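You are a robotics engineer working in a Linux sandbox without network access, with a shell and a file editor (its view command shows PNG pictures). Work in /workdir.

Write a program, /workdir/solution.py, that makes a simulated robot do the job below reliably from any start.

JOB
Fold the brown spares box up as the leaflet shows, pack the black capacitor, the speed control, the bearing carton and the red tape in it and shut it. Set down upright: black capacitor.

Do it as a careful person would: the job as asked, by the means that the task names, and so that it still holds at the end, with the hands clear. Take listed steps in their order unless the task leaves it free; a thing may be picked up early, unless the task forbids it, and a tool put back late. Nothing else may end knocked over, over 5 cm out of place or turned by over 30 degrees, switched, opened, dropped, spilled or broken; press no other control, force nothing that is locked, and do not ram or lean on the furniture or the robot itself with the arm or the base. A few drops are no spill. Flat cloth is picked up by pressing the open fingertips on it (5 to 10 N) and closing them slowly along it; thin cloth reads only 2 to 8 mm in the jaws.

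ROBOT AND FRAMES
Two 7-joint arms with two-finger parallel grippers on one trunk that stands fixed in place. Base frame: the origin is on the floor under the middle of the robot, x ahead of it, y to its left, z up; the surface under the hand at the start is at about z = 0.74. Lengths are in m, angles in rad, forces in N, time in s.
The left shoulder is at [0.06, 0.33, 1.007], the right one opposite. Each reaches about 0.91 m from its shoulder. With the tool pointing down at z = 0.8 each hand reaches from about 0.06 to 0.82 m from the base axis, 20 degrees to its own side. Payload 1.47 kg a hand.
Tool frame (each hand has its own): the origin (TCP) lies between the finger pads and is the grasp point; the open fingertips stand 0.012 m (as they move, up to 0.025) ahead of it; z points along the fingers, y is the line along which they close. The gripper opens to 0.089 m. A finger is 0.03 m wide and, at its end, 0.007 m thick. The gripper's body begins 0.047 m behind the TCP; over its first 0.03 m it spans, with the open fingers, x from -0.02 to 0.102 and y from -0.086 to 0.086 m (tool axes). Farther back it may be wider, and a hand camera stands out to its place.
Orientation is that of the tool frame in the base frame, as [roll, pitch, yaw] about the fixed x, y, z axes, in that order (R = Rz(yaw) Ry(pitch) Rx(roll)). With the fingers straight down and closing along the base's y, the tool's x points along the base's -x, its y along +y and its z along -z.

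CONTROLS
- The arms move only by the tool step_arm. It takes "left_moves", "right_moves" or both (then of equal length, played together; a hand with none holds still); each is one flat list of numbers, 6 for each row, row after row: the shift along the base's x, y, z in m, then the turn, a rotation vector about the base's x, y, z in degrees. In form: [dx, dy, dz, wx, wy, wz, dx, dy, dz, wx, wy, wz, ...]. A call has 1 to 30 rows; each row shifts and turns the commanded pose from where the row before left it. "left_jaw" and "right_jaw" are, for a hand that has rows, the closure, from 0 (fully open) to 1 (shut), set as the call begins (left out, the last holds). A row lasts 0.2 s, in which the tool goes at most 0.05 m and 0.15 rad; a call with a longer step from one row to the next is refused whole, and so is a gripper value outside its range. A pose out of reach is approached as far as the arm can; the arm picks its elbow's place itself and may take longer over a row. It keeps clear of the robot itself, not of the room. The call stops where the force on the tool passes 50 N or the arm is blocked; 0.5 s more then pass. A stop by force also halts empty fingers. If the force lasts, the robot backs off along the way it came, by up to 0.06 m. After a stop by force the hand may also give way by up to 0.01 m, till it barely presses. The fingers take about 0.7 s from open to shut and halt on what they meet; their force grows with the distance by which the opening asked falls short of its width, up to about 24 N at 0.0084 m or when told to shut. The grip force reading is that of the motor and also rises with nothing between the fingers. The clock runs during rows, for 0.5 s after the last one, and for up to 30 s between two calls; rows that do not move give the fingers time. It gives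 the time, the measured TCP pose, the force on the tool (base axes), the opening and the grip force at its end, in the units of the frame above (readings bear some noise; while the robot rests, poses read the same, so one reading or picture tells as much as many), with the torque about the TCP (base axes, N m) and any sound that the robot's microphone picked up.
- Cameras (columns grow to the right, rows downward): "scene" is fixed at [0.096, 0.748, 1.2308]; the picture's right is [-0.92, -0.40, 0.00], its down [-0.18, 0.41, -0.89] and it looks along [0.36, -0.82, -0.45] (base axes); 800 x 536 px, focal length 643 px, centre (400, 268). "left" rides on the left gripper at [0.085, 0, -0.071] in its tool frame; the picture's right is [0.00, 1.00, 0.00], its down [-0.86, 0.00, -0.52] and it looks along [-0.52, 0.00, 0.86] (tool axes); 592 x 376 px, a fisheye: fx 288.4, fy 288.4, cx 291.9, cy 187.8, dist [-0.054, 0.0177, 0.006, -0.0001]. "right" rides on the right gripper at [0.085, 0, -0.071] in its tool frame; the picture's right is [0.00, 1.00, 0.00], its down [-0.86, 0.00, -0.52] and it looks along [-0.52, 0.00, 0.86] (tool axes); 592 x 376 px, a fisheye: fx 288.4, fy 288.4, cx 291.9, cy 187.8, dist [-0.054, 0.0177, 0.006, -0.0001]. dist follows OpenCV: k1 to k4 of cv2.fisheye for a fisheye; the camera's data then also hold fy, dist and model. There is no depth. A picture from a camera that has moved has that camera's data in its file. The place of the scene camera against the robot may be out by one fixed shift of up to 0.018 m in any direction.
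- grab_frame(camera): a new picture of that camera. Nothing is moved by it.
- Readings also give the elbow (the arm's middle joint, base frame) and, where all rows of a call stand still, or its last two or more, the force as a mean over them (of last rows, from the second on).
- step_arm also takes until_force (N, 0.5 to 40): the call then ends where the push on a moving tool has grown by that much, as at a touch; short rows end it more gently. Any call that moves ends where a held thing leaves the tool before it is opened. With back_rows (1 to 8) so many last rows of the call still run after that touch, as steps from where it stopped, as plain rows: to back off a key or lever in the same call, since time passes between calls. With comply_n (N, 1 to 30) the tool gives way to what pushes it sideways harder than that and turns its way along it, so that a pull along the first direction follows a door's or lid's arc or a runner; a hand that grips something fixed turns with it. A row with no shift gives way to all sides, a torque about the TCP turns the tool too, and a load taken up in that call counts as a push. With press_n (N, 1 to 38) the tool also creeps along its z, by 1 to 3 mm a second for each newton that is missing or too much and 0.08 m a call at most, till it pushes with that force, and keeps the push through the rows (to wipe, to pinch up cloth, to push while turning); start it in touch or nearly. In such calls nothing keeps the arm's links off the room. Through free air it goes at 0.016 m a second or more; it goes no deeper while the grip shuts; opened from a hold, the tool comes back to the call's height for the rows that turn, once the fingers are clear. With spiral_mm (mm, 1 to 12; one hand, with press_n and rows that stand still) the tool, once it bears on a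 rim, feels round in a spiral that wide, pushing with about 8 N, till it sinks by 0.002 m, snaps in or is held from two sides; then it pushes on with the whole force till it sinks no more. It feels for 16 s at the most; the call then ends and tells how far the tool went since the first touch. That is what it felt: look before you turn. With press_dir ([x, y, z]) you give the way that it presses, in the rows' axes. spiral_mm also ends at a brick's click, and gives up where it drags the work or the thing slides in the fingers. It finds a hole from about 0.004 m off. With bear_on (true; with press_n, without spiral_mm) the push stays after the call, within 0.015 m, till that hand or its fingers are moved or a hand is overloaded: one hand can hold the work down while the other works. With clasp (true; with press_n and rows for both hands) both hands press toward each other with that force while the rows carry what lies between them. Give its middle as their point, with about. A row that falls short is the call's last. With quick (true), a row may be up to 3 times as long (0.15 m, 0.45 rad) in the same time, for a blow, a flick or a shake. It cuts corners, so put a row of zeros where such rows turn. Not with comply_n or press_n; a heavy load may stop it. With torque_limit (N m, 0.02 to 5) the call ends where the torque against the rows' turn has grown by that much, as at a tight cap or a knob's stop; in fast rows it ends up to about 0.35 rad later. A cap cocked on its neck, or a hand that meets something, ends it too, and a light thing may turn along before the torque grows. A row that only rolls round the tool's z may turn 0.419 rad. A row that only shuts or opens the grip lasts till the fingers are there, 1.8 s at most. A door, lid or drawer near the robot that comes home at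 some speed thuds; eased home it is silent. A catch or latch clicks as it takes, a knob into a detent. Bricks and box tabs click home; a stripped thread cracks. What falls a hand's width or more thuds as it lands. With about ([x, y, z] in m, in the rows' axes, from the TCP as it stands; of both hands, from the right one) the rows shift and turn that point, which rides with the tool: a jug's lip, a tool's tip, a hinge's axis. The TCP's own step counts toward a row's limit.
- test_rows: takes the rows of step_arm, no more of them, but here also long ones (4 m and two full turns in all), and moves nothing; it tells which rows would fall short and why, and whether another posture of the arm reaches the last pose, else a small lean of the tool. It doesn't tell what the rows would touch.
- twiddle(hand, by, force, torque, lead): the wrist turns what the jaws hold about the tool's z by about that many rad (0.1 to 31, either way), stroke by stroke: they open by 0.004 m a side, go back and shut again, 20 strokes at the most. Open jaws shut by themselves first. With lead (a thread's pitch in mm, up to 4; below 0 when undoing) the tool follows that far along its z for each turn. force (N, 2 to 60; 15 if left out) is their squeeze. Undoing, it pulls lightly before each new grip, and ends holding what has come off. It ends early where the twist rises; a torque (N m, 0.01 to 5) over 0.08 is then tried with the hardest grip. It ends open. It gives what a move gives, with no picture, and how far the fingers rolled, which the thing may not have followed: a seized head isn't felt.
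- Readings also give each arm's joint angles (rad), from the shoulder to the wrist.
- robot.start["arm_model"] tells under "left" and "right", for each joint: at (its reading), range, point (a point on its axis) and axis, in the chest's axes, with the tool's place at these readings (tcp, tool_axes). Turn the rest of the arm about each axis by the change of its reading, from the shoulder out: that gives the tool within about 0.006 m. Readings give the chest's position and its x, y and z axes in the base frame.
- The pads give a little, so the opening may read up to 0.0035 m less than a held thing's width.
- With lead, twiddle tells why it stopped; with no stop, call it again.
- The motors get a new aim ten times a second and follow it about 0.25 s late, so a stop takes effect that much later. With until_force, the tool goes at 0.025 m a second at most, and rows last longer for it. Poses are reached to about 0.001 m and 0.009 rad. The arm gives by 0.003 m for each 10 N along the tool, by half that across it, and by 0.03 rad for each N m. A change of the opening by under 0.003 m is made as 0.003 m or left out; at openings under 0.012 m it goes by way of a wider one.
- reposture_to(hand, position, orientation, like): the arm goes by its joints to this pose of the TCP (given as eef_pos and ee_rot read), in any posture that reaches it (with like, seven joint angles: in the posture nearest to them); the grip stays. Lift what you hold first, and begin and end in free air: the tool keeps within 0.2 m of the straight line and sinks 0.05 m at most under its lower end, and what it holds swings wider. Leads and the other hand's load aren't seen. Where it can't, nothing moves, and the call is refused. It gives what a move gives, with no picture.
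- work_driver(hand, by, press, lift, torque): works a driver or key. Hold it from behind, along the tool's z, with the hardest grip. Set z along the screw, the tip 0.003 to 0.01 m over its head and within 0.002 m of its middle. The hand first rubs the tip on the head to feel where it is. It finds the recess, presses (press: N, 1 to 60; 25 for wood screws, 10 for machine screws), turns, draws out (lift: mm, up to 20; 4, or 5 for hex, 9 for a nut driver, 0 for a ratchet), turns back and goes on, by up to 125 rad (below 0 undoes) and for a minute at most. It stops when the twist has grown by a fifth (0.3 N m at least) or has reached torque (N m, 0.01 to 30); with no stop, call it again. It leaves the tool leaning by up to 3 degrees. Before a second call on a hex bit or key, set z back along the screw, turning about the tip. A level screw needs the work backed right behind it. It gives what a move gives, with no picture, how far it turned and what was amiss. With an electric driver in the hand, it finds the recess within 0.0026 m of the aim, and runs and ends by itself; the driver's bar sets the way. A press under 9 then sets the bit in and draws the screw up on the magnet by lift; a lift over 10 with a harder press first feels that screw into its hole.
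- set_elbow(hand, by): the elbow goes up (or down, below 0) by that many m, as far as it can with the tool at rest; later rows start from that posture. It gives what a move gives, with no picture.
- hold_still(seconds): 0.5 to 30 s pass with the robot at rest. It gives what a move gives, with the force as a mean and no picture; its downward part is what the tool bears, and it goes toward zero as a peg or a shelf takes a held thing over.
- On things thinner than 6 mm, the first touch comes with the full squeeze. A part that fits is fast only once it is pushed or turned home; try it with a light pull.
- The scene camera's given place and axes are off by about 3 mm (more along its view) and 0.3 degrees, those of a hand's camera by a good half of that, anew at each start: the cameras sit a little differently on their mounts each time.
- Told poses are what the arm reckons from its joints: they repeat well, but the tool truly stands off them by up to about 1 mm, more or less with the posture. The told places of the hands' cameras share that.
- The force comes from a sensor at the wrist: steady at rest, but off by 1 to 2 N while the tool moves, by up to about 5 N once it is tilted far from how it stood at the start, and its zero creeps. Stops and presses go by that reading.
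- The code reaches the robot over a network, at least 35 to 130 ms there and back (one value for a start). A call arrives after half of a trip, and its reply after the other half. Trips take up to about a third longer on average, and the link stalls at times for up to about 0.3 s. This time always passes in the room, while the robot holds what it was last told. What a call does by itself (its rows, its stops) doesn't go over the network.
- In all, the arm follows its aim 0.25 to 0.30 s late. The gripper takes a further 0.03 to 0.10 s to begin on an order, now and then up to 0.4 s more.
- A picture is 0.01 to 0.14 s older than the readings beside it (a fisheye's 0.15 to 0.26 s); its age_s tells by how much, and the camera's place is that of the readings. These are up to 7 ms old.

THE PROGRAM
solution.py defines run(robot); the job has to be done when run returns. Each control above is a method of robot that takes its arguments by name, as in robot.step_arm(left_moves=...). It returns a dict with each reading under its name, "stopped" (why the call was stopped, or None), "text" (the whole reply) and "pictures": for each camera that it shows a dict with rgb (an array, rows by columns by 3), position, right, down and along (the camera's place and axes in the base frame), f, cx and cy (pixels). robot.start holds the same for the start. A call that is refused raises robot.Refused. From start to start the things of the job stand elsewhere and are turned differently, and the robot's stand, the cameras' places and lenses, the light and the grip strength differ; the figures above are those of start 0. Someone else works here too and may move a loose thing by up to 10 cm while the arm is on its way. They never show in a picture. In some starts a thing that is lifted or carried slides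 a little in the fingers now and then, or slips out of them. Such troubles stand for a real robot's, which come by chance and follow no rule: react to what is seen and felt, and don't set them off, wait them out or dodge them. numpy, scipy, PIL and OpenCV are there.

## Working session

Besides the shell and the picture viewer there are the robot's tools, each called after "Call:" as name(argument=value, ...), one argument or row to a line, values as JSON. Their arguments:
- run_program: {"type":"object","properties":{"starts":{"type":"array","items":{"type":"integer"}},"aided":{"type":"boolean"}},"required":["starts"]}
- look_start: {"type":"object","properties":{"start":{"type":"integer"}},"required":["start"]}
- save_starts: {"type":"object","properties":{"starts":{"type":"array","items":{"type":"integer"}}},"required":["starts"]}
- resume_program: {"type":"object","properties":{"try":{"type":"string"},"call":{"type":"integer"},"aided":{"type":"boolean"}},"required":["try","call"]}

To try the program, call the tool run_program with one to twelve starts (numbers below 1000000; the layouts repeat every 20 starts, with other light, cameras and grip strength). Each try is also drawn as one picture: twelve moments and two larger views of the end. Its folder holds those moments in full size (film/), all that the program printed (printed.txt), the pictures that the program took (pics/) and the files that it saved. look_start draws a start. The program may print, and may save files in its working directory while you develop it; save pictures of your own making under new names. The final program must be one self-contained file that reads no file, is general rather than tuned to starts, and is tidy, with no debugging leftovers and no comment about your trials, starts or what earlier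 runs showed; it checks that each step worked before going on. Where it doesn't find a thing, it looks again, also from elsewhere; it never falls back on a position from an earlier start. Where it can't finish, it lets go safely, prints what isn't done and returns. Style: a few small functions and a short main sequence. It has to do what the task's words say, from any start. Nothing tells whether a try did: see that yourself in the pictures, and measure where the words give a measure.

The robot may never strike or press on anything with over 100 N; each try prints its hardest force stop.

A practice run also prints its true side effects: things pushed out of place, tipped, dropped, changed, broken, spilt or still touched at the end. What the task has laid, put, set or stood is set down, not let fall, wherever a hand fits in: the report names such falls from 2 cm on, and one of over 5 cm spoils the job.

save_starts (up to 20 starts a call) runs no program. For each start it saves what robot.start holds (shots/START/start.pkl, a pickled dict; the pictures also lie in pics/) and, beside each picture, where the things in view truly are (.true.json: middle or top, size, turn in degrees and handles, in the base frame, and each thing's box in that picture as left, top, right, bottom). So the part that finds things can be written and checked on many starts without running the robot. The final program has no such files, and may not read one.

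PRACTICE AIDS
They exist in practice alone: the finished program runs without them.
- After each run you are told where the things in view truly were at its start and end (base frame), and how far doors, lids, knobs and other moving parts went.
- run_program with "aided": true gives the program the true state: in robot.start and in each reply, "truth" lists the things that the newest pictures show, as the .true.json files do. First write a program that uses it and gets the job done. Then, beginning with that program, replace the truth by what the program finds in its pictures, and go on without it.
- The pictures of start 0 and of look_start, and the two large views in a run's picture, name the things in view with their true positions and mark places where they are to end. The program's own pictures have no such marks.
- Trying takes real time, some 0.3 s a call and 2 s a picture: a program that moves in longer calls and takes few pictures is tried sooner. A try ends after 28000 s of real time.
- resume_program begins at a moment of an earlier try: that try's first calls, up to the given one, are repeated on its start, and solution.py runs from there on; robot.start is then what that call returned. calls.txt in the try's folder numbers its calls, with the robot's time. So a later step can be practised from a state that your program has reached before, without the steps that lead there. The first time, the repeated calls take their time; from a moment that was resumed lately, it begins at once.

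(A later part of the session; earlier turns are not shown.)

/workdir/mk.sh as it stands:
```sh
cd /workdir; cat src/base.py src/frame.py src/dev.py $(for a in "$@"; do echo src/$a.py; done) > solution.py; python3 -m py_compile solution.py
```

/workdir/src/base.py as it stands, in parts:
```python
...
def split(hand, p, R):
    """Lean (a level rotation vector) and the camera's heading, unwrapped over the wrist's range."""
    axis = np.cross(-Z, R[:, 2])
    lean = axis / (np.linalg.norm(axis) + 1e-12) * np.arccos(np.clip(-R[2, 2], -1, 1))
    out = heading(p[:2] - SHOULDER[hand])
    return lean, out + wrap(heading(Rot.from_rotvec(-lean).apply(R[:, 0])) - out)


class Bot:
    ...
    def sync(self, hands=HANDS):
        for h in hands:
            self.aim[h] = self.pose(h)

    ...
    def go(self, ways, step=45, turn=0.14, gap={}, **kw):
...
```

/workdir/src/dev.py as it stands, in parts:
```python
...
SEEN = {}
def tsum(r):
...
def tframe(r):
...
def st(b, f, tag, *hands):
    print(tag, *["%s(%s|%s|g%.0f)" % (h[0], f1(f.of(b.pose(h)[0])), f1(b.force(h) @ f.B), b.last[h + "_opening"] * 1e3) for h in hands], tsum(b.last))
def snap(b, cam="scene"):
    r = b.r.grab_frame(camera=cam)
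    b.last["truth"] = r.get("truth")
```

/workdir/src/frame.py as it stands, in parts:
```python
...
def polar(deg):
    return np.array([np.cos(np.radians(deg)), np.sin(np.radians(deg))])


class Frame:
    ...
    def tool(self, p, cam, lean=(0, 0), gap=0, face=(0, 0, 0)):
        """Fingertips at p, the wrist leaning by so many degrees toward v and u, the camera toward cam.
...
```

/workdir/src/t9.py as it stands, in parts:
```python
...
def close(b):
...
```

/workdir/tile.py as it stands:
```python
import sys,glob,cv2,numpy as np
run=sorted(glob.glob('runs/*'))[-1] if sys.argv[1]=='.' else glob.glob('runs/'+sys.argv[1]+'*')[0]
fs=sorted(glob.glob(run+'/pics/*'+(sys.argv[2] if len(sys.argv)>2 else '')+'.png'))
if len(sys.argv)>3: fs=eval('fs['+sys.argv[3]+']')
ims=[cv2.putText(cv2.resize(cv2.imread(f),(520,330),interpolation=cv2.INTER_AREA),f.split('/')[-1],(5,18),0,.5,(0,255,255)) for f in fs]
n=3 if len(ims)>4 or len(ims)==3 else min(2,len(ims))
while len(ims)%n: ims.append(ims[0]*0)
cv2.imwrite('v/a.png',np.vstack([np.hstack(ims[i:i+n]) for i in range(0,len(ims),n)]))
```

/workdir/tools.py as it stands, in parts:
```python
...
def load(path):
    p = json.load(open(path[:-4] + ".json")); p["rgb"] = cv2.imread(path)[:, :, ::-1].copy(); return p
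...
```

Call:
resume_program(
  try="031_start3",
  call=104,
  aided=true,
)

```text
start 3: the program ran to its end; ended at 357 s after 58 calls; force stops 0; side effects: none; picture: runs/035_start3/film.png
truly, at the start (base frame, m): brown spares box middle [0.589, 0.152, 0.741], turned 166.0 degrees; black capacitor middle [0.624, -0.295, 0.768], turned -155.0 degrees; brown spares box inside top [0.588, 0.15, 0.743], turned 166.0 degrees; speed control middle [0.58, -0.422, 0.77], turned -166.0 degrees; bearing carton middle [0.659, -0.394, 0.764], turned -152.0 degrees; red tape middle [0.546, -0.326, 0.761], turned -160.0 degrees; brown spares box right back ear middle [0.446, 0.079, 0.741], turned to 0.0 degrees (shut 90.0, open 0.0); brown spares box right side middle [0.472, 0.182, 0.741], turned to 0.0 degrees (shut 90.0, open 0.0); brown spares box back wall middle [0.563, 0.049, 0.741], turned to -0.0 degrees (shut 90.0, open 0.0); brown spares box right lid wing middle [0.43, -0.024, 0.741], turned to 0.0 degrees (shut 90.0, open 0.0); brown spares box right front ear middle [0.498, 0.286, 0.741], turned to -0.0 degrees (shut 90.0, open 0.0); brown spares box lid middle [0.538, -0.048, 0.741], turned to 0.0 degrees (shut 90.0, open 0.0); brown spares box front wall middle [0.615, 0.254, 0.741], turned to -0.0 degrees (shut 90.0, open 0.0); brown spares box wall top middle [0.622, 0.281, 0.741], turned to -0.0 degrees (shut 90.0, open 0.0); brown spares box left back ear middle [0.68, 0.02, 0.741], turned to 0.0 degrees (shut 90.0, open 0.0); brown spares box left side middle [0.706, 0.122, 0.741], turned to 0.0 degrees (shut 90.0, open 0.0)
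truly, at the end (base frame, m): brown spares box middle [0.477, 0.162, 0.741], turned 180.0 degrees; black capacitor middle [0.436, 0.19, 0.759], turned -90.0 degrees; brown spares box inside top [0.477, 0.16, 0.743], turned 180.0 degrees; speed control middle [0.507, 0.14, 0.761], turned -92.0 degrees; bearing carton middle [0.52, 0.188, 0.755], turned -90.0 degrees; red tape middle [0.436, 0.131, 0.752], turned -90.0 degrees; brown spares box wall top middle [0.478, 0.24, 0.79], turned to 82.2 degrees (shut 90.0, open 0.0); brown spares box front wall middle [0.478, 0.244, 0.766], turned to 89.4 degrees (shut 90.0, open 0.0); brown spares box inner wall middle [0.478, 0.236, 0.767], turned to 96.8 degrees (shut 90.0, open 0.0); brown spares box right side middle [0.381, 0.162, 0.766], turned to 88.9 degrees (shut 90.0, open 0.0); brown spares box right back ear middle [0.407, 0.085, 0.766], turned to 92.1 degrees (shut 90.0, open 0.0); brown spares box left side middle [0.574, 0.161, 0.766], turned to 88.9 degrees (shut 90.0, open 0.0); brown spares box left back ear middle [0.547, 0.084, 0.766], turned to 92.6 degrees (shut 90.0, open 0.0); brown spares box back wall middle [0.477, 0.059, 0.753], turned to 27.6 degrees (shut 90.0, open 0.0); brown spares box right lid wing middle [0.368, -0.028, 0.809], turned to 31.2 degrees (shut 90.0, open 0.0); brown spares box lid middle [0.476, -0.031, 0.799], turned to -0.4 degrees (shut 90.0, open 0.0)
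truly, parts that move: brown spares box right back ear turns from 90 (shut) to 0 (open) degrees: 0 at the start, 0 to 92.2 on the way, 92.1 at the end; brown spares box right side turns from 90 (shut) to 0 (open) degrees: 0 at the start, 0 to 88.9 on the way, 88.9 at the end; brown spares box back wall turns from 90 (shut) to 0 (open) degrees: -0 at the start, -0 to 81.1 on the way, 27.6 at the end; brown spares box right lid wing turns from 90 (shut) to 0 (open) degrees: 0 at the start, 0 to 31.3 on the way, 31.2 at the end; brown spares box right front ear turns from 90 (shut) to 0 (open) degrees: -0 at the start, -0 to 89.6 on the way, 89.6 at the end; brown spares box lid turns from 90 (shut) to 0 (open) degrees: 0 at the start, -0.8 to 9.4 on the way, -0.4 at the end; brown spares box front wall turns from 90 (shut) to 0 (open) degrees: -0 at the start, -0 to 90 on the way, 89.4 at the end; brown spares box wall top turns from 90 (shut) to 0 (open) degrees: -0 at the start, -0 to 82.4 on the way, 82.2 at the end
flap r(0.1,266.7,6.2|3.7,4.4,9.1|g0) BW 5 FL 172 LBE 93 LID 0 LS 89 LW 31 RBE 92 RS 89 RW 31 WT 81 box 475,158,748 179 t5
free FL 88 FW 90 box 475,159,741 179 t0
up r(1.5,85.9,182.9|1.6,-0.4,1.7|g0) BW 81 LID 9 WT 82 box 477,161,743 180 t1
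open BW 28 FW 89 LID 0 box 477,162,741 180 t0
speed control 0.05 [-0.8, -0.2, 0.1] 18.2
  ! stopped in row 5 (right hand): the force on the tool changed by as much as was asked; the commanded pose now lies on the row's line, as far along as the tool got
set r(-42.1,34.1,9.8|0.8,0.4,1.3|g50) 
red tape 0.054 [-0.5, -0.2, 0.0] 27.6
  ! stopped in row 5 (right hand): the force on the tool changed by as much as was asked; the commanded pose now lies on the row's line, as far along as the tool got
set r(41.8,30.0,4.4|0.5,0.2,1.1|g54) IW 97
bearing carton 0.04 [-0.6, -0.1, -0.2] 27.8
  ! stopped in row 5 (right hand): the force on the tool changed by as much as was asked; the commanded pose now lies on the row's line, as far along as the tool got
set r(-42.1,-25.7,5.2|0.1,-0.5,0.7|g40) 
black capacitor 0.02 [-0.4, -0.1, 0.5] 28.0
  ! stopped in row 5 (right hand): the force on the tool changed by as much as was asked; the commanded pose now lies on the row's line, as far along as the tool got
set r(41.5,-27.7,6.6|0.4,0.0,0.9|g20) 
packed
```

```bash
cd /workdir && python3 tile.py . right 1:; tail -3 runs/035_start3/calls.txt
```

```text
160 357.3 s step_arm
161 357.3 s grab_frame
162 357.4 s grab_frame
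```

View /workdir/v/a.png

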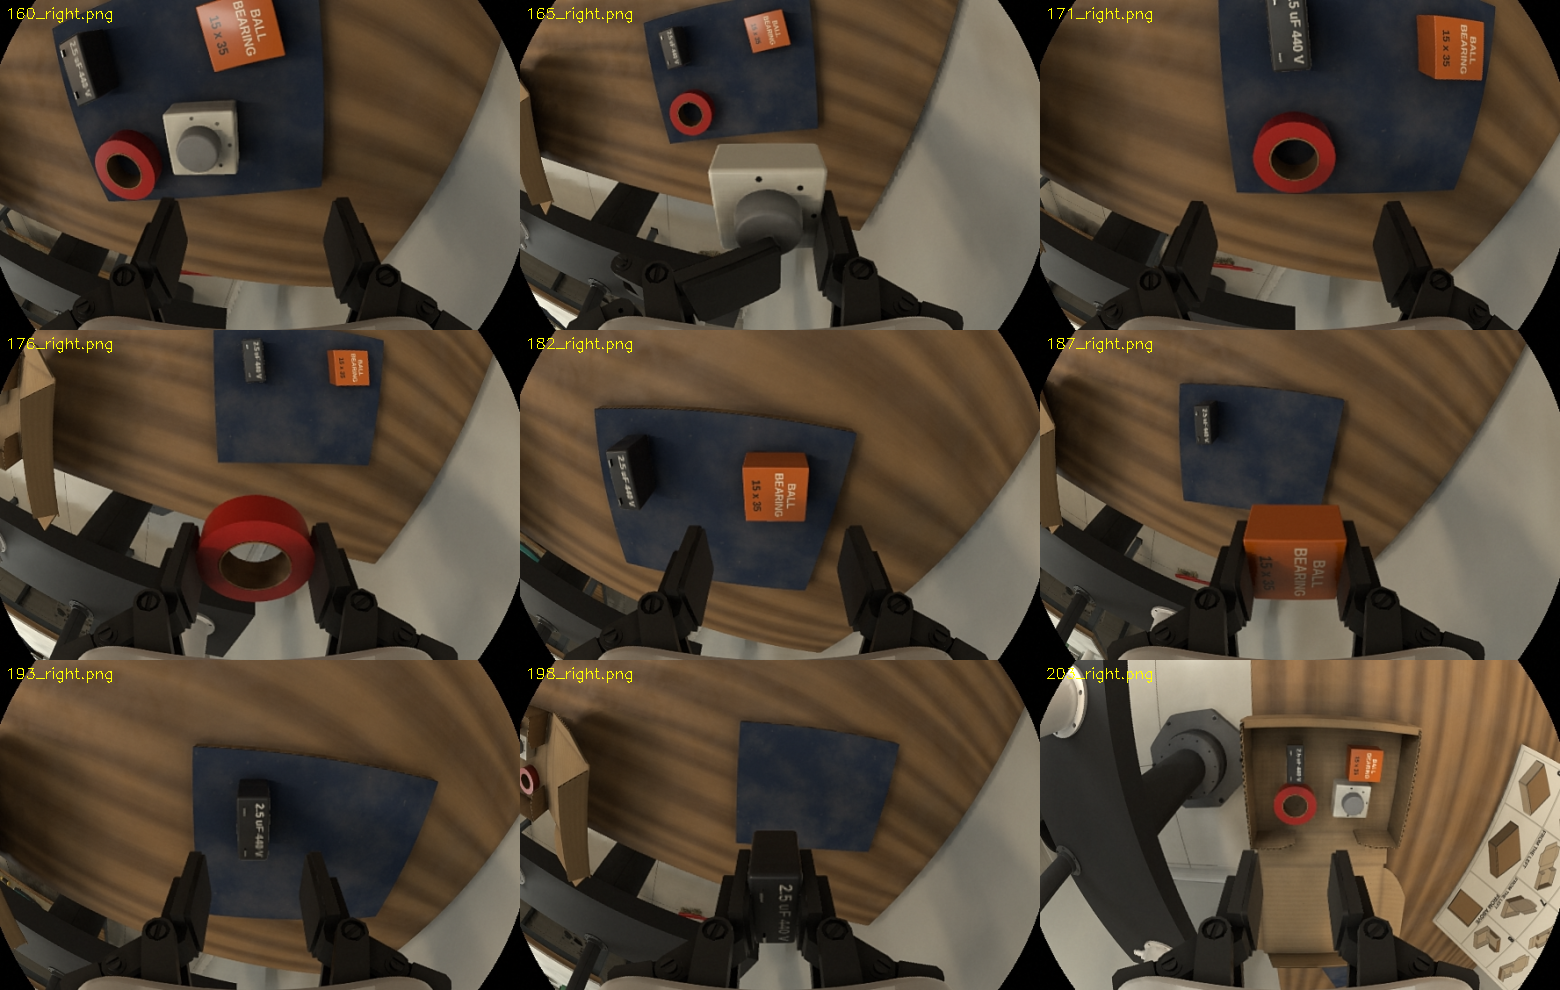

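```bash
cd /workdir
cat >> src/dev.py <<'E'
V, U = np.array([1., 0]), np.array([0., 1])
def wait(b, s):
    b.last = b.r.hold_still(seconds=s)
def jaw(b, h, g, rows=1):
    b.go({h: [b.aim[h]] * rows}, gap={h: g})
def ang(n):
    return float(SEEN[n].split()[1])
E
cat > src/t11.py <<'E'
def preclose(b):
    f = tframe(b.last)
    K = lambda u, z, lean: f.tool([0, u, z], -V, (0, lean), face=(0, -6, 0))
    S = lambda u, z: f.tool([0, u, z], -U, (0, -20), gap=89)
    b.go(dict(left=[S(-115, 90), S(-105, 20), S(-98, 20)], right=[K(330, 220, 20), K(320, 60, 45)]), gap=dict(left=89, right=0))
    b.go(dict(right=[K(*(polar(a) * 186 + (83, 1)), 45) for a in (20, 30, 45, 60, 75, 90)] + [K(*(polar(a) * 138 + (83, 51)), 30) for a in (105, 120, 132, 142)]), step=25)
    wait(b, 8)
    st(b, f, "pre", "right")
    b.go(dict(right=[K(*(polar(a) * 138 + (83, 51)), 30) for a in (125, 105)] + [K(*(polar(a) * 186 + (83, 1)), 45) for a in (85, 70, 52)]), step=25)
    b.go(dict(left=[S(-115, 30), S(-130, 150)]))
    snap(b)
    st(b, f, "free")
def lidpt(a, c, s, d):
    return np.array([81.6, 1.3]) + 48 * polar(a) + s * polar(a + c) + d * polar(a + c + 90)
def clasp(b):
    f = tframe(b.last)
    a0, c0 = ang("BW"), ang("LID")
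    def C(side, v, a, c, d, lean, up=0):
        u, z = lidpt(a, c, 112, d) - 14 * polar(90 - lean)
        return f.tool([side * (v + 15 - 1.5), u, z + up], side * V, (side * 6, lean))
    both = lambda rows: dict(right=[C(1, *r) for r in rows], left=[C(-1, *r) for r in rows])
    b.go(dict(right=f.tool([150, 230, 190], -U, (6, 35)), left=f.tool([-160, -60, 170], -V, (-6, 0))), gap=dict(left=0))
    b.go(both([(142, a0, c0, 22, 35)]))
    b.sync()
    snap(b, "left"); snap(b, "right")
    b.go(both([(92 + 40 * polar(t)[0], a0, c0, 40 * polar(t)[1], 35) for t in (32, 50, 70, 95)]), step=6)
    st(b, f, "in", "left", "right")
    snap(b)
    for T in (100, 120, 135, 150):
        h = (T - a0 - c0) / 2
        a = min(a0 + h, 86)
        lean = np.interp(T, [80, 150], [35, 5])
        b.go(both([(88.5, a - 4, T - a - 4, 40, lean + 3), (88.5, a, T - a, 40, lean)]), step=10)
        st(b, f, T, "left", "right")
    snap(b)
    b.go(both([(110, a, T - a, 40, lean)]), step=5)
    st(b, f, "off", "left", "right")
    wait(b, 10)
    st(b, f, "off")
    snap(b)
def run(robot):
    b = Bot(robot)
    preclose(b)
    clasp(b)
E
sh mk.sh t11
```

```text
(no output)
```

Call:
resume_program(
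  try="035_start3",
  call=162,
  aided=true,
)

```text
start 3: the program crashed; ended at 386 s after 8 calls; force stops 0; side effects: none; picture: runs/036_start3/film.png
truly, at the start (base frame, m): brown spares box middle [0.589, 0.152, 0.741], turned 166.0 degrees; black capacitor middle [0.624, -0.295, 0.768], turned -155.0 degrees; brown spares box inside top [0.588, 0.15, 0.743], turned 166.0 degrees; speed control middle [0.58, -0.422, 0.77], turned -166.0 degrees; bearing carton middle [0.659, -0.394, 0.764], turned -152.0 degrees; red tape middle [0.546, -0.326, 0.761], turned -160.0 degrees; brown spares box right back ear middle [0.446, 0.079, 0.741], turned to 0.0 degrees (shut 90.0, open 0.0); brown spares box right side middle [0.472, 0.182, 0.741], turned to 0.0 degrees (shut 90.0, open 0.0); brown spares box back wall middle [0.563, 0.049, 0.741], turned to -0.0 degrees (shut 90.0, open 0.0); brown spares box right lid wing middle [0.43, -0.024, 0.741], turned to 0.0 degrees (shut 90.0, open 0.0); brown spares box right front ear middle [0.498, 0.286, 0.741], turned to -0.0 degrees (shut 90.0, open 0.0); brown spares box lid middle [0.538, -0.048, 0.741], turned to 0.0 degrees (shut 90.0, open 0.0); brown spares box front wall middle [0.615, 0.254, 0.741], turned to -0.0 degrees (shut 90.0, open 0.0); brown spares box wall top middle [0.622, 0.281, 0.741], turned to -0.0 degrees (shut 90.0, open 0.0); brown spares box left back ear middle [0.68, 0.02, 0.741], turned to 0.0 degrees (shut 90.0, open 0.0); brown spares box left side middle [0.706, 0.122, 0.741], turned to 0.0 degrees (shut 90.0, open 0.0)
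truly, at the end (base frame, m): brown spares box middle [0.478, 0.163, 0.741], turned 180.0 degrees; black capacitor middle [0.436, 0.191, 0.759], turned -90.0 degrees; brown spares box inside top [0.477, 0.161, 0.743], turned 180.0 degrees; speed control middle [0.507, 0.141, 0.761], turned -92.0 degrees; bearing carton middle [0.52, 0.189, 0.755], turned -90.0 degrees; red tape middle [0.436, 0.132, 0.752], turned -90.0 degrees; brown spares box right lid wing middle [0.369, 0.034, 0.855], turned to 31.2 degrees (shut 90.0, open 0.0); brown spares box left lid wing middle [0.585, 0.033, 0.855], turned to 31.1 degrees (shut 90.0, open 0.0); brown spares box lid flap middle [0.477, 0.022, 0.929], turned to 88.1 degrees (shut 90.0, open 0.0); brown spares box left back ear middle [0.547, 0.085, 0.766], turned to 92.6 degrees (shut 90.0, open 0.0); brown spares box lid middle [0.477, 0.025, 0.85], turned to 26.2 degrees (shut 90.0, open 0.0); brown spares box left side middle [0.574, 0.162, 0.766], turned to 88.8 degrees (shut 90.0, open 0.0); brown spares box right back ear middle [0.407, 0.086, 0.766], turned to 92.1 degrees (shut 90.0, open 0.0); brown spares box right side middle [0.381, 0.163, 0.766], turned to 88.9 degrees (shut 90.0, open 0.0); brown spares box back wall middle [0.477, 0.064, 0.759], turned to 46.7 degrees (shut 90.0, open 0.0); box leaflet middle [0.877, 0.027, 0.873], turned -99.0 degrees
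truly, parts that move: brown spares box right back ear turns from 90 (shut) to 0 (open) degrees: 0 at the start, 0 to 92.2 on the way, 92.1 at the end; brown spares box right side turns from 90 (shut) to 0 (open) degrees: 0 at the start, 0 to 88.9 on the way, 88.9 at the end; brown spares box back wall turns from 90 (shut) to 0 (open) degrees: -0 at the start, -0 to 90.6 on the way, 46.7 at the end; brown spares box right lid wing turns from 90 (shut) to 0 (open) degrees: 0 at the start, 0 to 31.3 on the way, 31.2 at the end; brown spares box right front ear turns from 90 (shut) to 0 (open) degrees: -0 at the start, -0 to -0 on the way, -0 at the end; brown spares box lid turns from 90 (shut) to 0 (open) degrees: 0 at the start, -0.8 to 50.2 on the way, 26.2 at the end; brown spares box front wall turns from 90 (shut) to 0 (open) degrees: -0 at the start, -0 to 90 on the way, 89.4 at the end; brown spares box wall top turns from 90 (shut) to 0 (open) degrees: -0 at the start, -0 to 82.4 on the way, 82.2 at the end
pre r(-0.1,-20.2,133.5|1.3,-0.3,2.1|g0) BW 91 FL 88 FW 89 LBE 93 LID 50 LS 89 LW 31 RS 89 RW 31 WT 82 box 478,163,741 180 t0
free BW 47 LID 26 RBE 92
  ! left hand out of reach, approached as far as the arm can: row 10 (row 10: the arm is stretched; short by 0.007 m and 0.017 rad)
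Traceback (most recent call last):
  File "solution.py", line 254, in run
    clasp(b)
    ~~~~~^^^
  File "solution.py", line 233, in clasp
    b.go(both([(142, a0, c0, 22, 35)]))
    ~~~~^^^^^^^^^^^^^^^^^^^^^^^^^^^^^^^
  File "solution.py", line 101, in go
    raise RuntimeError("short")
RuntimeError: short
```

```bash
cd /workdir && tail -4 runs/036_start3/calls.txt && cat > src/t12.py <<'E'
def lidpt(a, c, s, d):
    return np.array([81.6, 1.3]) + 48 * polar(a) + s * polar(a + c) + d * polar(a + c + 90)
def clasp(b):
    snap(b); tsum(b.last)
    f = tframe(b.last)
    a0, c0 = ang("BW"), ang("LID")
    def C(side, v, a, c, d, lean, out):
        u, z = lidpt(a, c, 90, d)
        return f.tool([side * (v + 15), u, z], side * V, (side * out, lean))
    both = lambda rows: dict(right=[C(1, *r) for r in rows], left=[C(-1, *r) for r in rows])
    b.go(dict(right=f.tool([160, 230, 190], -U, (6, 25)), left=f.tool([-160, -60, 170], -V, (0, 0))), gap=dict(left=0))
    b.go(both([(140, a0, c0, 3, -15, 2)]))
    b.sync()
    snap(b, "left"); snap(b, "right")
    b.go(both([(91 + 40 * polar(t)[0], a0, c0, 40 * polar(t)[1] - 18, -15, 2) for t in (32, 50, 70, 88)] + [(87, a0, c0, 22, -15, 8)]), step=6)
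    st(b, f, "in", "left", "right")
    snap(b)
    for T in (100, 120, 135, 150, 160):
        h = (T - a0 - c0) / 2
        a = min(a0 + h, 84)
        lean = np.interp(T, [80, 150], [-15, -10])
        b.go(both([(87, a - 4, T - a - 4, 22, lean, 8), (87, a, T - a, 22, lean, 8)]), step=10)
        st(b, f, T, "left", "right")
    snap(b)
    b.go(both([(110, a, T - a, 22, lean, 4)]), step=5)
    st(b, f, "off", "left", "right")
    wait(b, 10)
    st(b, f, "off")
    snap(b)
    K = lambda u, z: f.tool([0, u, z], -U, (0, 15))
    b.go(dict(left=[f.tool([-150, 0, 160], -V), f.tool([-100, -220, 160], -V)], right=[f.tool([140, 0, 150], V), K(-20, 150)]))
    for u, z in ((-38, 100), (-38, 80), (-38, 65), (-42, 55), (-46, 47)):
        b.go(dict(right=K(u, z)), step=8)
        st(b, f, "down", "right")
    wait(b, 12)
    b.go(dict(right=K(-46, 200)), step=15)
    for i in range(3):
        snap(b, "right")
        st(b, f, "end")
        wait(b, 10)
    snap(b)
def run(robot):
    b = Bot(robot)
    clasp(b)
E
sh mk.sh t12
```

```text
167 379.5 s step_arm
168 379.5 s grab_frame
169 382.9 s step_arm
170 385.8 s step_arm
```

Call:
resume_program(
  try="036_start3",
  call=168,
  aided=true,
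)

```text
start 3: the program ran to its end; ended at 457 s after 31 calls; force stops 1, the hardest at 50 N; side effects: none; picture: runs/037_start3/film.png
truly, at the start (base frame, m): brown spares box middle [0.589, 0.152, 0.741], turned 166.0 degrees; black capacitor middle [0.624, -0.295, 0.768], turned -155.0 degrees; brown spares box inside top [0.588, 0.15, 0.743], turned 166.0 degrees; speed control middle [0.58, -0.422, 0.77], turned -166.0 degrees; bearing carton middle [0.659, -0.394, 0.764], turned -152.0 degrees; red tape middle [0.546, -0.326, 0.761], turned -160.0 degrees; brown spares box right back ear middle [0.446, 0.079, 0.741], turned to 0.0 degrees (shut 90.0, open 0.0); brown spares box right side middle [0.472, 0.182, 0.741], turned to 0.0 degrees (shut 90.0, open 0.0); brown spares box back wall middle [0.563, 0.049, 0.741], turned to -0.0 degrees (shut 90.0, open 0.0); brown spares box right lid wing middle [0.43, -0.024, 0.741], turned to 0.0 degrees (shut 90.0, open 0.0); brown spares box right front ear middle [0.498, 0.286, 0.741], turned to -0.0 degrees (shut 90.0, open 0.0); brown spares box lid middle [0.538, -0.048, 0.741], turned to 0.0 degrees (shut 90.0, open 0.0); brown spares box front wall middle [0.615, 0.254, 0.741], turned to -0.0 degrees (shut 90.0, open 0.0); brown spares box wall top middle [0.622, 0.281, 0.741], turned to -0.0 degrees (shut 90.0, open 0.0); brown spares box left back ear middle [0.68, 0.02, 0.741], turned to 0.0 degrees (shut 90.0, open 0.0); brown spares box left side middle [0.706, 0.122, 0.741], turned to 0.0 degrees (shut 90.0, open 0.0)
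truly, at the end (base frame, m): brown spares box middle [0.486, 0.172, 0.741], turned 180.0 degrees; black capacitor middle [0.444, 0.2, 0.759], turned -90.0 degrees; brown spares box inside top [0.486, 0.17, 0.743], turned 180.0 degrees; speed control middle [0.515, 0.15, 0.761], turned -92.0 degrees; bearing carton middle [0.528, 0.199, 0.755], turned -90.0 degrees; red tape middle [0.444, 0.142, 0.752], turned -90.0 degrees; brown spares box lid middle [0.486, 0.165, 0.808], turned to 76.1 degrees (shut 90.0, open 0.0); brown spares box lid flap middle [0.486, 0.248, 0.808], turned to 77.9 degrees (shut 90.0, open 0.0); brown spares box wall top middle [0.486, 0.251, 0.79], turned to 83.2 degrees (shut 90.0, open 0.0); brown spares box front wall middle [0.486, 0.254, 0.766], turned to 89.4 degrees (shut 90.0, open 0.0); brown spares box right lid wing middle [0.393, 0.173, 0.791], turned to 87.1 degrees (shut 90.0, open 0.0); brown spares box inner wall middle [0.486, 0.247, 0.767], turned to 95.9 degrees (shut 90.0, open 0.0); brown spares box left lid wing middle [0.579, 0.172, 0.791], turned to 87.1 degrees (shut 90.0, open 0.0); brown spares box right side middle [0.389, 0.173, 0.766], turned to 88.8 degrees (shut 90.0, open 0.0); brown spares box left side middle [0.583, 0.172, 0.766], turned to 88.8 degrees (shut 90.0, open 0.0); brown spares box back wall middle [0.485, 0.091, 0.766], turned to 90.1 degrees (shut 90.0, open 0.0)
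truly, parts that move: brown spares box right back ear turns from 90 (shut) to 0 (open) degrees: 0 at the start, 0 to 92.7 on the way, 92.6 at the end; brown spares box right side turns from 90 (shut) to 0 (open) degrees: 0 at the start, 0 to 88.9 on the way, 88.8 at the end; brown spares box back wall turns from 90 (shut) to 0 (open) degrees: -0 at the start, -0 to 90.7 on the way, 90.1 at the end; brown spares box right lid wing turns from 90 (shut) to 0 (open) degrees: 0 at the start, 0 to 96.9 on the way, 87.1 at the end; brown spares box right front ear turns from 90 (shut) to 0 (open) degrees: -0 at the start, -0 to -0 on the way, -0 at the end; brown spares box lid turns from 90 (shut) to 0 (open) degrees: 0 at the start, -0.4 to 76.2 on the way, 76.1 at the end; brown spares box front wall turns from 90 (shut) to 0 (open) degrees: -0 at the start, -0 to 89.5 on the way, 89.4 at the end; brown spares box wall top turns from 90 (shut) to 0 (open) degrees: -0 at the start, -0 to 83.2 on the way, 83.2 at the end
in l(-104.6,118.5,129.2|-6.7,0.8,-1.4|g0) r(105.2,118.2,128.1|5.7,-0.6,0.5|g0) BW 48 LID 25 LS 89 LW 99 RS 89 RW 96 box 478,163,742 -180 t0
100 l(-104.8,67.3,129.4|-5.1,-1.0,0.7|g0) r(105.0,67.5,127.1|5.5,1.5,1.8|g0) BW 60 LID 37 LW 97 RW 97 box 478,163,741 -180 t0
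120 l(-104.5,33.4,115.3|-4.5,-1.1,1.0|g0) r(104.9,33.4,112.9|5.5,1.4,2.1|g0) BW 69 LID 48 box 478,163,741 180 t0
135 l(-104.7,11.9,98.5|-4.6,-0.5,0.9|g0) r(105.5,11.7,95.7|4.3,0.6,2.1|g0) LID 55 RW 96
150 l(-104.0,-1.8,77.0|-4.1,0.4,0.8|g0) r(104.7,-2.7,74.4|3.6,0.0,1.7|g0) LBE 98 LID 60 RBE 93 RW 97
160 l(-103.5,-5.1,60.7|-3.2,-0.1,1.2|g0) r(104.4,-6.0,58.8|3.1,0.0,0.9|g0) LBE 94 LID 62 LW 96 RW 96 box 477,162,741 180 t0
off l(-124.7,-4.5,58.5|-0.6,-0.3,-0.2|g0) r(125.6,-4.8,59.1|0.3,0.4,0.7|g0) LBE 93 LID 63 LW 87 RW 87 box 479,161,741 -180 t0
off 
down r(0.6,-37.7,100.3|1.4,0.7,2.3|g0) BW 91 LID 68
down r(0.6,-38.5,83.6|2.5,0.6,7.3|g0) LID 74
down r(-0.6,-39.7,82.9|7.8,8.0,26.2|g0) FL 87 box 480,163,741 180 t0
down r(-3.2,-43.3,82.6|8.8,11.7,36.3|g0) FL 86 IW 96 WT 83 box 482,166,741 180 t0
down r(-6.2,-49.0,82.1|7.9,12.2,44.1|g0) FL 85 box 485,172,741 180 t0
end BW 90 FL 78 LID 76 box 486,172,741 180 t0
end 
end
```

```bash
cd /workdir
sed -n 168,190p runs/037_start3/calls.txt | tr '\n' ';'; cat > src/t13.py <<'E'
def run(robot):
    b = Bot(robot)
    f = tframe(b.last)
    K = lambda u, z: f.tool([0, u, z], -V, (0, 20))
    S = lambda u, z: f.tool([0, u - 14, z - 5.5], -U, (0, -22))
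    b.go(dict(left=[f.tool([-150, -60, 100], -V), f.tool([-120, -130, 100], -V), S(-110, 64)], right=[f.tool([140, 20, 150], V), f.tool([100, 40, 150], U), K(-15, 150)]))
    b.sync()
    b.go(dict(left=S(-68, 64), right=K(-15, 108)), step=10)
    for T in (160, 164, 168):
        b.go(dict(right=K(*(polar(T) * 108 + (81.6, 53)))), step=5)
        st(b, f, T, "left", "right")
    b.go(dict(left=S(-120, 70)))
    b.go(dict(right=K(-27, 42)), step=5, until_force=10)
    st(b, f, "down", "right")
    wait(b, 12)
    st(b, f, "down", "right")
    b.go(dict(right=K(-27, 200)), step=15)
    for i in range(3):
        snap(b, "left")
        st(b, f, "end")
        wait(b, 15)
    b.go(dict(left=f.tool([150, -130, 250], -V)))
    snap(b)
E
sh mk.sh t13
```

```text
168 379.5 s grab_frame;169 379.6 s grab_frame;170 383.0 s step_arm;171 387.2 s step_arm;172 387.2 s grab_frame;173 387.3 s grab_frame;174 390.6 s step_arm;175 390.6 s grab_frame;176 392.4 s step_arm;177 394.0 s step_arm;178 395.4 s step_arm;179 396.9 s step_arm;180 398.0 s step_arm;181 398.1 s grab_frame;182 399.7 s step_arm;183 410.2 s hold_still;184 410.3 s grab_frame;185 414.3 s step_arm;186 416.3 s step_arm;187 417.5 s step_arm;188 418.5 s step_arm;189 419.5 s step_arm;190 420.5 s step_arm;
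```

Call:
resume_program(
  try="037_start3",
  call=184,
  aided=true,
)

```text
start 3: the program ran to its end; ended at 495 s after 18 calls; force stops 0; side effects: none; picture: runs/038_start3/film.png
truly, at the start (base frame, m): brown spares box middle [0.589, 0.152, 0.741], turned 166.0 degrees; black capacitor middle [0.624, -0.295, 0.768], turned -155.0 degrees; brown spares box inside top [0.588, 0.15, 0.743], turned 166.0 degrees; speed control middle [0.58, -0.422, 0.77], turned -166.0 degrees; bearing carton middle [0.659, -0.394, 0.764], turned -152.0 degrees; red tape middle [0.546, -0.326, 0.761], turned -160.0 degrees; brown spares box right back ear middle [0.446, 0.079, 0.741], turned to 0.0 degrees (shut 90.0, open 0.0); brown spares box right side middle [0.472, 0.182, 0.741], turned to 0.0 degrees (shut 90.0, open 0.0); brown spares box back wall middle [0.563, 0.049, 0.741], turned to -0.0 degrees (shut 90.0, open 0.0); brown spares box right lid wing middle [0.43, -0.024, 0.741], turned to 0.0 degrees (shut 90.0, open 0.0); brown spares box right front ear middle [0.498, 0.286, 0.741], turned to -0.0 degrees (shut 90.0, open 0.0); brown spares box lid middle [0.538, -0.048, 0.741], turned to 0.0 degrees (shut 90.0, open 0.0); brown spares box front wall middle [0.615, 0.254, 0.741], turned to -0.0 degrees (shut 90.0, open 0.0); brown spares box wall top middle [0.622, 0.281, 0.741], turned to -0.0 degrees (shut 90.0, open 0.0); brown spares box left back ear middle [0.68, 0.02, 0.741], turned to 0.0 degrees (shut 90.0, open 0.0); brown spares box left side middle [0.706, 0.122, 0.741], turned to 0.0 degrees (shut 90.0, open 0.0)
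truly, at the end (base frame, m): brown spares box middle [0.479, 0.162, 0.741], turned -180.0 degrees; brown spares box inside top [0.479, 0.16, 0.743], turned -180.0 degrees; brown spares box lid middle [0.479, 0.157, 0.786], turned to 91.9 degrees (shut 90.0, open 0.0); brown spares box wall top middle [0.479, 0.24, 0.79], turned to 82.3 degrees (shut 90.0, open 0.0); brown spares box inner wall middle [0.479, 0.237, 0.767], turned to 96.8 degrees (shut 90.0, open 0.0); brown spares box lid flap middle [0.479, 0.233, 0.763], turned to 88.7 degrees (shut 90.0, open 0.0); brown spares box front wall middle [0.479, 0.244, 0.766], turned to 89.5 degrees (shut 90.0, open 0.0); brown spares box left lid wing middle [0.572, 0.16, 0.768], turned to 87.8 degrees (shut 90.0, open 0.0); brown spares box right side middle [0.382, 0.162, 0.766], turned to 89.6 degrees (shut 90.0, open 0.0); brown spares box left side middle [0.576, 0.162, 0.766], turned to 89.6 degrees (shut 90.0, open 0.0); brown spares box back wall middle [0.479, 0.081, 0.766], turned to 90.6 degrees (shut 90.0, open 0.0); brown spares box left back ear middle [0.549, 0.085, 0.766], turned to 92.9 degrees (shut 90.0, open 0.0); box leaflet middle [0.877, 0.027, 0.873], turned -99.0 degrees
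truly, parts that move: brown spares box right back ear turns from 90 (shut) to 0 (open) degrees: 0 at the start, 0 to 92.7 on the way, 92.3 at the end; brown spares box right side turns from 90 (shut) to 0 (open) degrees: 0 at the start, 0 to 89.6 on the way, 89.6 at the end; brown spares box back wall turns from 90 (shut) to 0 (open) degrees: -0 at the start, -0 to 90.6 on the way, 90.6 at the end; brown spares box right lid wing turns from 90 (shut) to 0 (open) degrees: 0 at the start, 0 to 96.9 on the way, 87.8 at the end; brown spares box right front ear turns from 90 (shut) to 0 (open) degrees: -0 at the start, -0 to -0 on the way, -0 at the end; brown spares box lid turns from 90 (shut) to 0 (open) degrees: 0 at the start, 0 to 91.9 on the way, 91.9 at the end; brown spares box front wall turns from 90 (shut) to 0 (open) degrees: -0 at the start, -0 to 89.5 on the way, 89.5 at the end; brown spares box wall top turns from 90 (shut) to 0 (open) degrees: -0 at the start, -0 to 82.3 on the way, 82.3 at the end
160 l(-0.1,-81.9,57.4|0.3,-1.1,-1.0|g0) r(-0.7,-20.1,91.4|1.3,-0.1,5.1|g0) BW 90 FL 100 FW 89 LBE 93 LID 68 LS 89 LW 87 RS 89 RW 87 WT 82 box 479,161,741 -180 t0
164 l(-0.5,-81.8,58.0|-0.2,-0.6,-0.1|g0) r(-0.4,-21.7,83.1|0.8,-0.2,3.9|g0) BW 91 FL 104 LID 72
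168 l(-0.4,-82.1,57.6|-0.1,-1.3,0.2|g0) r(-0.5,-24.0,75.7|1.1,0.1,4.6|g0) LID 76
down r(-0.5,-26.2,46.3|3.6,2.1,10.8|g0) FL 89 FW 90 LID 92 LS 90 LW 88 RS 90 RW 88 box 479,162,741 -180 t0
down r(-1.1,-26.6,46.5|3.2,1.6,11.2|g0) 
end RBE 92
end 
end
```

```bash
cd /workdir; python3 tile.py . scene -1:; python3 - <<'E'
import pickle
s=pickle.load(open('/workdir/shots/3/start.pkl','rb'))
print(s.keys())
print(s['arm_model'])
E
```

```text
dict_keys(['stopped', 'text', 'clock', 'left_eef_pos', 'left_ee_rot', 'left_contact_force', 'left_ft_torque', 'left_opening', 'left_finger_force', 'left_joint angles', 'left_elbow', 'right_eef_pos', 'right_ee_rot', 'right_contact_force', 'right_ft_torque', 'right_opening', 'right_finger_force', 'right_joint angles', 'right_elbow', 'chest position', 'chest axes', 'pictures', 'arm_model'])
{'left': {'at': [0.71332, -0.12985, -0.20368, 2.02284, -0.02827, 1.24861, -2.62236], 'range': [[-3.05433, 3.05433], [-2.02458, 2.05949], [-3.05433, 3.05433], [-0.05236, 3.15905], [-3.05433, 3.05433], [-1.65806, 3.10669], [-3.05433, 3.05433]], 'point': [[0.06, 0.33, 0.0], [0.06, 0.33, 0.0], [0.0313, 0.3548, 0.2905], [0.0768, 0.3295, 0.2972], [0.381, 0.1578, 0.2614], [0.381, 0.1578, 0.2614], [0.4468, 0.1202, 0.1642]], 'axis': [[0.0, 0.0, -1.0], [0.6543, 0.7562, 0.0], [0.098, -0.0848, -0.9916], [0.4891, 0.8718, -0.0262], [-0.8225, 0.471, 0.3189], [0.4971, 0.8677, 0.0006], [0.0018, -0.0017, 1.0]], 'slides': [False, False, False, False, False, False, False], 'tcp': [0.4465, 0.1204, 0.0144], 'tool_axes': [[-1.0, 0.001, 0.0018], [0.001, 1.0, 0.0017], [-0.0018, 0.0017, -1.0]]}, 'right': {'at': [1.28631, -0.78453, -0.70616, 2.16176, -0.4777, 1.62228, -2.42513], 'range': [[-3.05433, 3.05433], [-2.02458, 2.05949], [-3.05433, 3.05433], [-0.05236, 3.15905], [-3.05433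, 3.05433], [-1.65806, 3.10669], [-3.05433, 3.05433]], 'point': [[0.06, -0.33, 0.0], [0.06, -0.33, 0.0], [0.0019, -0.5287, 0.2074], [0.0425, -0.5111, 0.2356], [0.3211, -0.3157, 0.3222], [0.3211, -0.3157, 0.3222], [0.3786, -0.2658, 0.2252]], 'axis': [[0.0, 0.0, 1.0], [-0.9598, 0.2806, 0.0], [-0.1983, -0.6781, 0.7077], [-0.6015, 0.6543, 0.4584], [0.7531, 0.6558, 0.0521], [-0.6567, 0.7542, -0.0008], [0.001, -0.0003, -1.0]], 'slides': [False, False, False, False, False, False, False], 'tcp': [0.3787, -0.2658, 0.0754], 'tool_axes': [[-1.0, 0.0001, -0.001], [0.0001, 1.0, -0.0003], [0.001, -0.0003, -1.0]]}}
```

View /workdir/v/a.png

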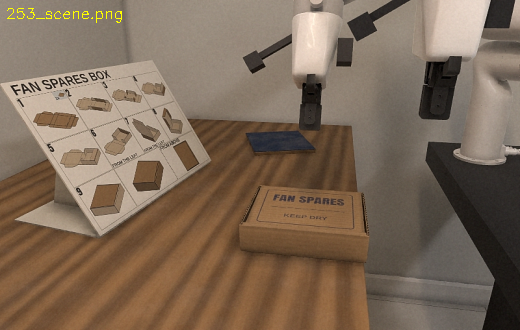

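View /workdir/v/m0.png

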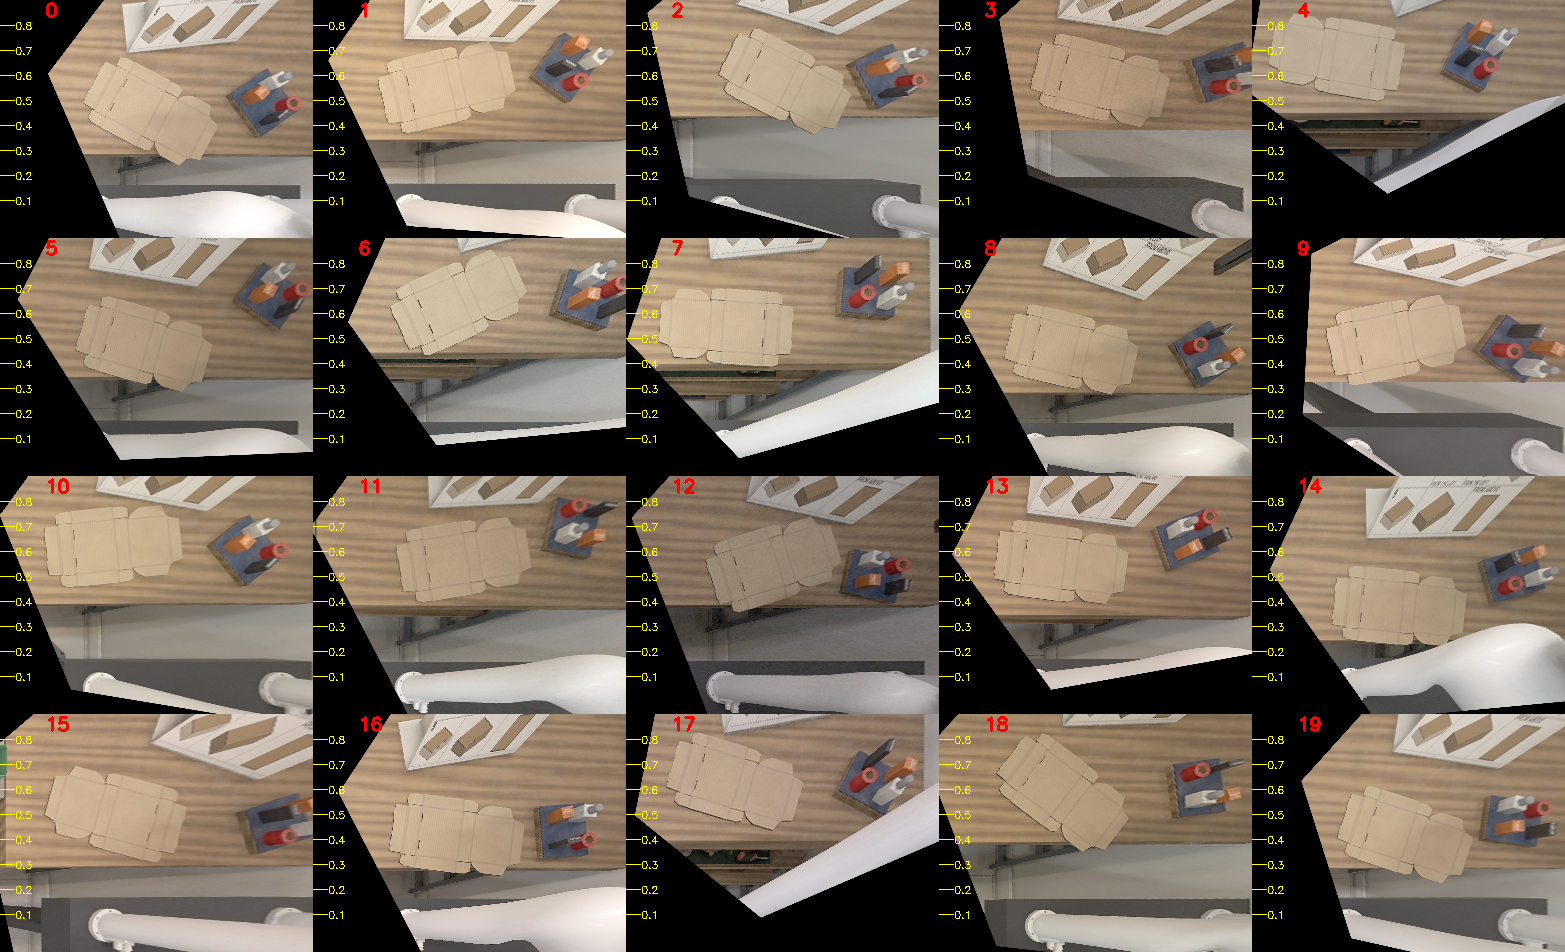

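```bash
cd /workdir
cat > lay.py <<'E'
import json,glob,numpy as np
EDGE=[285,340,430,378,450,335,450,400,280,325,385,385,385,335,230,290,270,390,385,280]
def truth(s):
    T={}
    for f in glob.glob('shots/%d/pics/*.true.json'%s):
        d=json.load(open(f))
        for t in (d if isinstance(d,list) else d.get('things',d)): T[t['name']]=t
    return T
def rect(t):
    c=np.array(t['centre'][:2])*1e3; a=np.radians(t['yaw']); R=np.array([[np.cos(a),-np.sin(a)],[np.sin(a),np.cos(a)]])
    return c+np.array([[1,1],[1,-1],[-1,-1],[-1,1]])*np.array(t['size'][:2])*500@R.T
if __name__=='__main__':
  for s in range(20):
    T=truth(s); b=T['brown spares box']
    it=[T[n] for n in ('black capacitor','speed control','bearing carton','red tape') if n in T]
    P=np.array([t['centre'][:2] for t in it])*1e3
    print(s,EDGE[s],'box',np.round(np.array(b['centre'])*1e3),(b['yaw']+90+180)%360-180,'items',P.mean(0).round(),'maxy',P[:,1].max(),'far',np.hypot(*(P-[60,-330]).T).max().round(), 'board',rect(T['spares board']).round().tolist() if 'spares board' in T else None, [t['foot_top_z'][0] for t in it][:1], b['size'])
E
python3 lay.py
```

```text
0 285 box [479. 177. 741.] -118.0 items [ 476. -304.] maxy -240.0 far 484.0 board [[609.0, -315.0], [445.0, -430.0], [347.0, -291.0], [511.0, -176.0]] [0.752] [0.193, 0.163, 0.003]
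1 340 box [524. 255. 741.] -77.0 items [ 603. -255.] maxy -190.0 far 615.0 board [[636.0, -384.0], [474.0, -266.0], [574.0, -128.0], [736.0, -246.0]] [0.752] [0.193, 0.163, 0.003]
2 430 box [598. 137. 741.] -117.0 items [ 586. -294.] maxy -233.0 far 592.0 board [[716.0, -323.0], [537.0, -414.0], [460.0, -263.0], [639.0, -172.0]] [0.752] [0.193, 0.163, 0.003]
3 378 box [589. 152. 741.] -104.0 items [ 602. -359.] maxy -295.0 far 602.0 board None [0.752] [0.193, 0.163, 0.003]
4 450 box [637. 304. 741.] 80.0 items [ 634. -148.] maxy -87.0 far 668.0 board [[686.0, -270.0], [507.0, -179.0], [584.0, -28.0], [763.0, -119.0]] [0.752] [0.193, 0.163, 0.003]
5 335 box [473. 209. 741.] -106.0 items [ 635. -331.] maxy -264.0 far 639.0 board [[763.0, -296.0], [648.0, -460.0], [509.0, -362.0], [624.0, -198.0]] [0.752] [0.193, 0.163, 0.003]
6 450 box [601. 200. 741.] -66.0 items [ 626. -338.] maxy -275.0 far 622.0 board [[738.0, -267.0], [676.0, -457.0], [514.0, -405.0], [576.0, -215.0]] [0.752] [0.193, 0.163, 0.003]
7 400 box [520. 246. 741.] 86.0 items [ 641. -212.] maxy -158.0 far 649.0 board [[548.0, -305.0], [565.0, -106.0], [734.0, -121.0], [717.0, -320.0]] [0.752] [0.193, 0.163, 0.003]
8 280 box [464. 246. 741.] -103.0 items [ 432. -328.] maxy -266.0 far 439.0 board None [0.752] [0.193, 0.163, 0.003]
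9 325 box [487. 237. 741.] -79.0 items [ 464. -250.] maxy -185.0 far 479.0 board [[335.0, -283.0], [453.0, -121.0], [591.0, -221.0], [473.0, -383.0]] [0.752] [0.193, 0.163, 0.003]
10 385 box [601. 348. 741.] -85.0 items [ 576. -204.] maxy -139.0 far 595.0 board [[708.0, -206.0], [553.0, -332.0], [446.0, -200.0], [601.0, -74.0]] [0.752] [0.193, 0.163, 0.003]
11 385 box [555. 196. 741.] -81.0 items [ 681. -281.] maxy -229.0 far 684.0 board [[599.0, -176.0], [794.0, -218.0], [759.0, -384.0], [564.0, -342.0]] [0.752] [0.193, 0.163, 0.003]
12 385 box [526. 193. 741.] -73.0 items [ 490. -248.] maxy -189.0 far 497.0 board [[595.0, -169.0], [550.0, -364.0], [385.0, -325.0], [430.0, -130.0]] [0.752] [0.193, 0.163, 0.003]
13 335 box [539. 297. 741.] -97.0 items [ 620. -249.] maxy -186.0 far 618.0 board [[663.0, -123.0], [734.0, -310.0], [575.0, -371.0], [504.0, -184.0]] [0.752] [0.193, 0.163, 0.003]
14 230 box [367. 205. 741.] -96.0 items [ 478. -287.] maxy -224.0 far 473.0 board [[425.0, -408.0], [370.0, -215.0], [533.0, -168.0], [588.0, -361.0]] [0.752] [0.193, 0.163, 0.003]
15 290 box [467. 227. 741.] 74.0 items [ 434. -282.] maxy -218.0 far 430.0 board [[385.0, -404.0], [323.0, -214.0], [485.0, -162.0], [547.0, -352.0]] [0.752] [0.193, 0.163, 0.003]
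16 270 box [416. 212. 741.] -97.0 items [ 418. -250.] maxy -204.0 far 426.0 board [[527.0, -326.0], [328.0, -343.0], [313.0, -174.0], [512.0, -157.0]] [0.752] [0.193, 0.163, 0.003]
17 390 box [621. 338. 741.] -106.0 items [ 587. -237.] maxy -173.0 far 601.0 board [[466.0, -289.0], [557.0, -110.0], [708.0, -187.0], [617.0, -366.0]] [0.752] [0.193, 0.163, 0.003]
18 385 box [608. 299. 741.] -128.0 items [ 582. -246.] maxy -198.0 far 582.0 board [[470.0, -174.0], [669.0, -149.0], [690.0, -318.0], [491.0, -343.0]] [0.752] [0.193, 0.163, 0.003]
19 280 box [429. 166. 741.] -108.0 items [ 462. -303.] maxy -246.0 far 457.0 board [[560.0, -214.0], [532.0, -412.0], [364.0, -388.0], [392.0, -190.0]] [0.752] [0.193, 0.163, 0.003]
```

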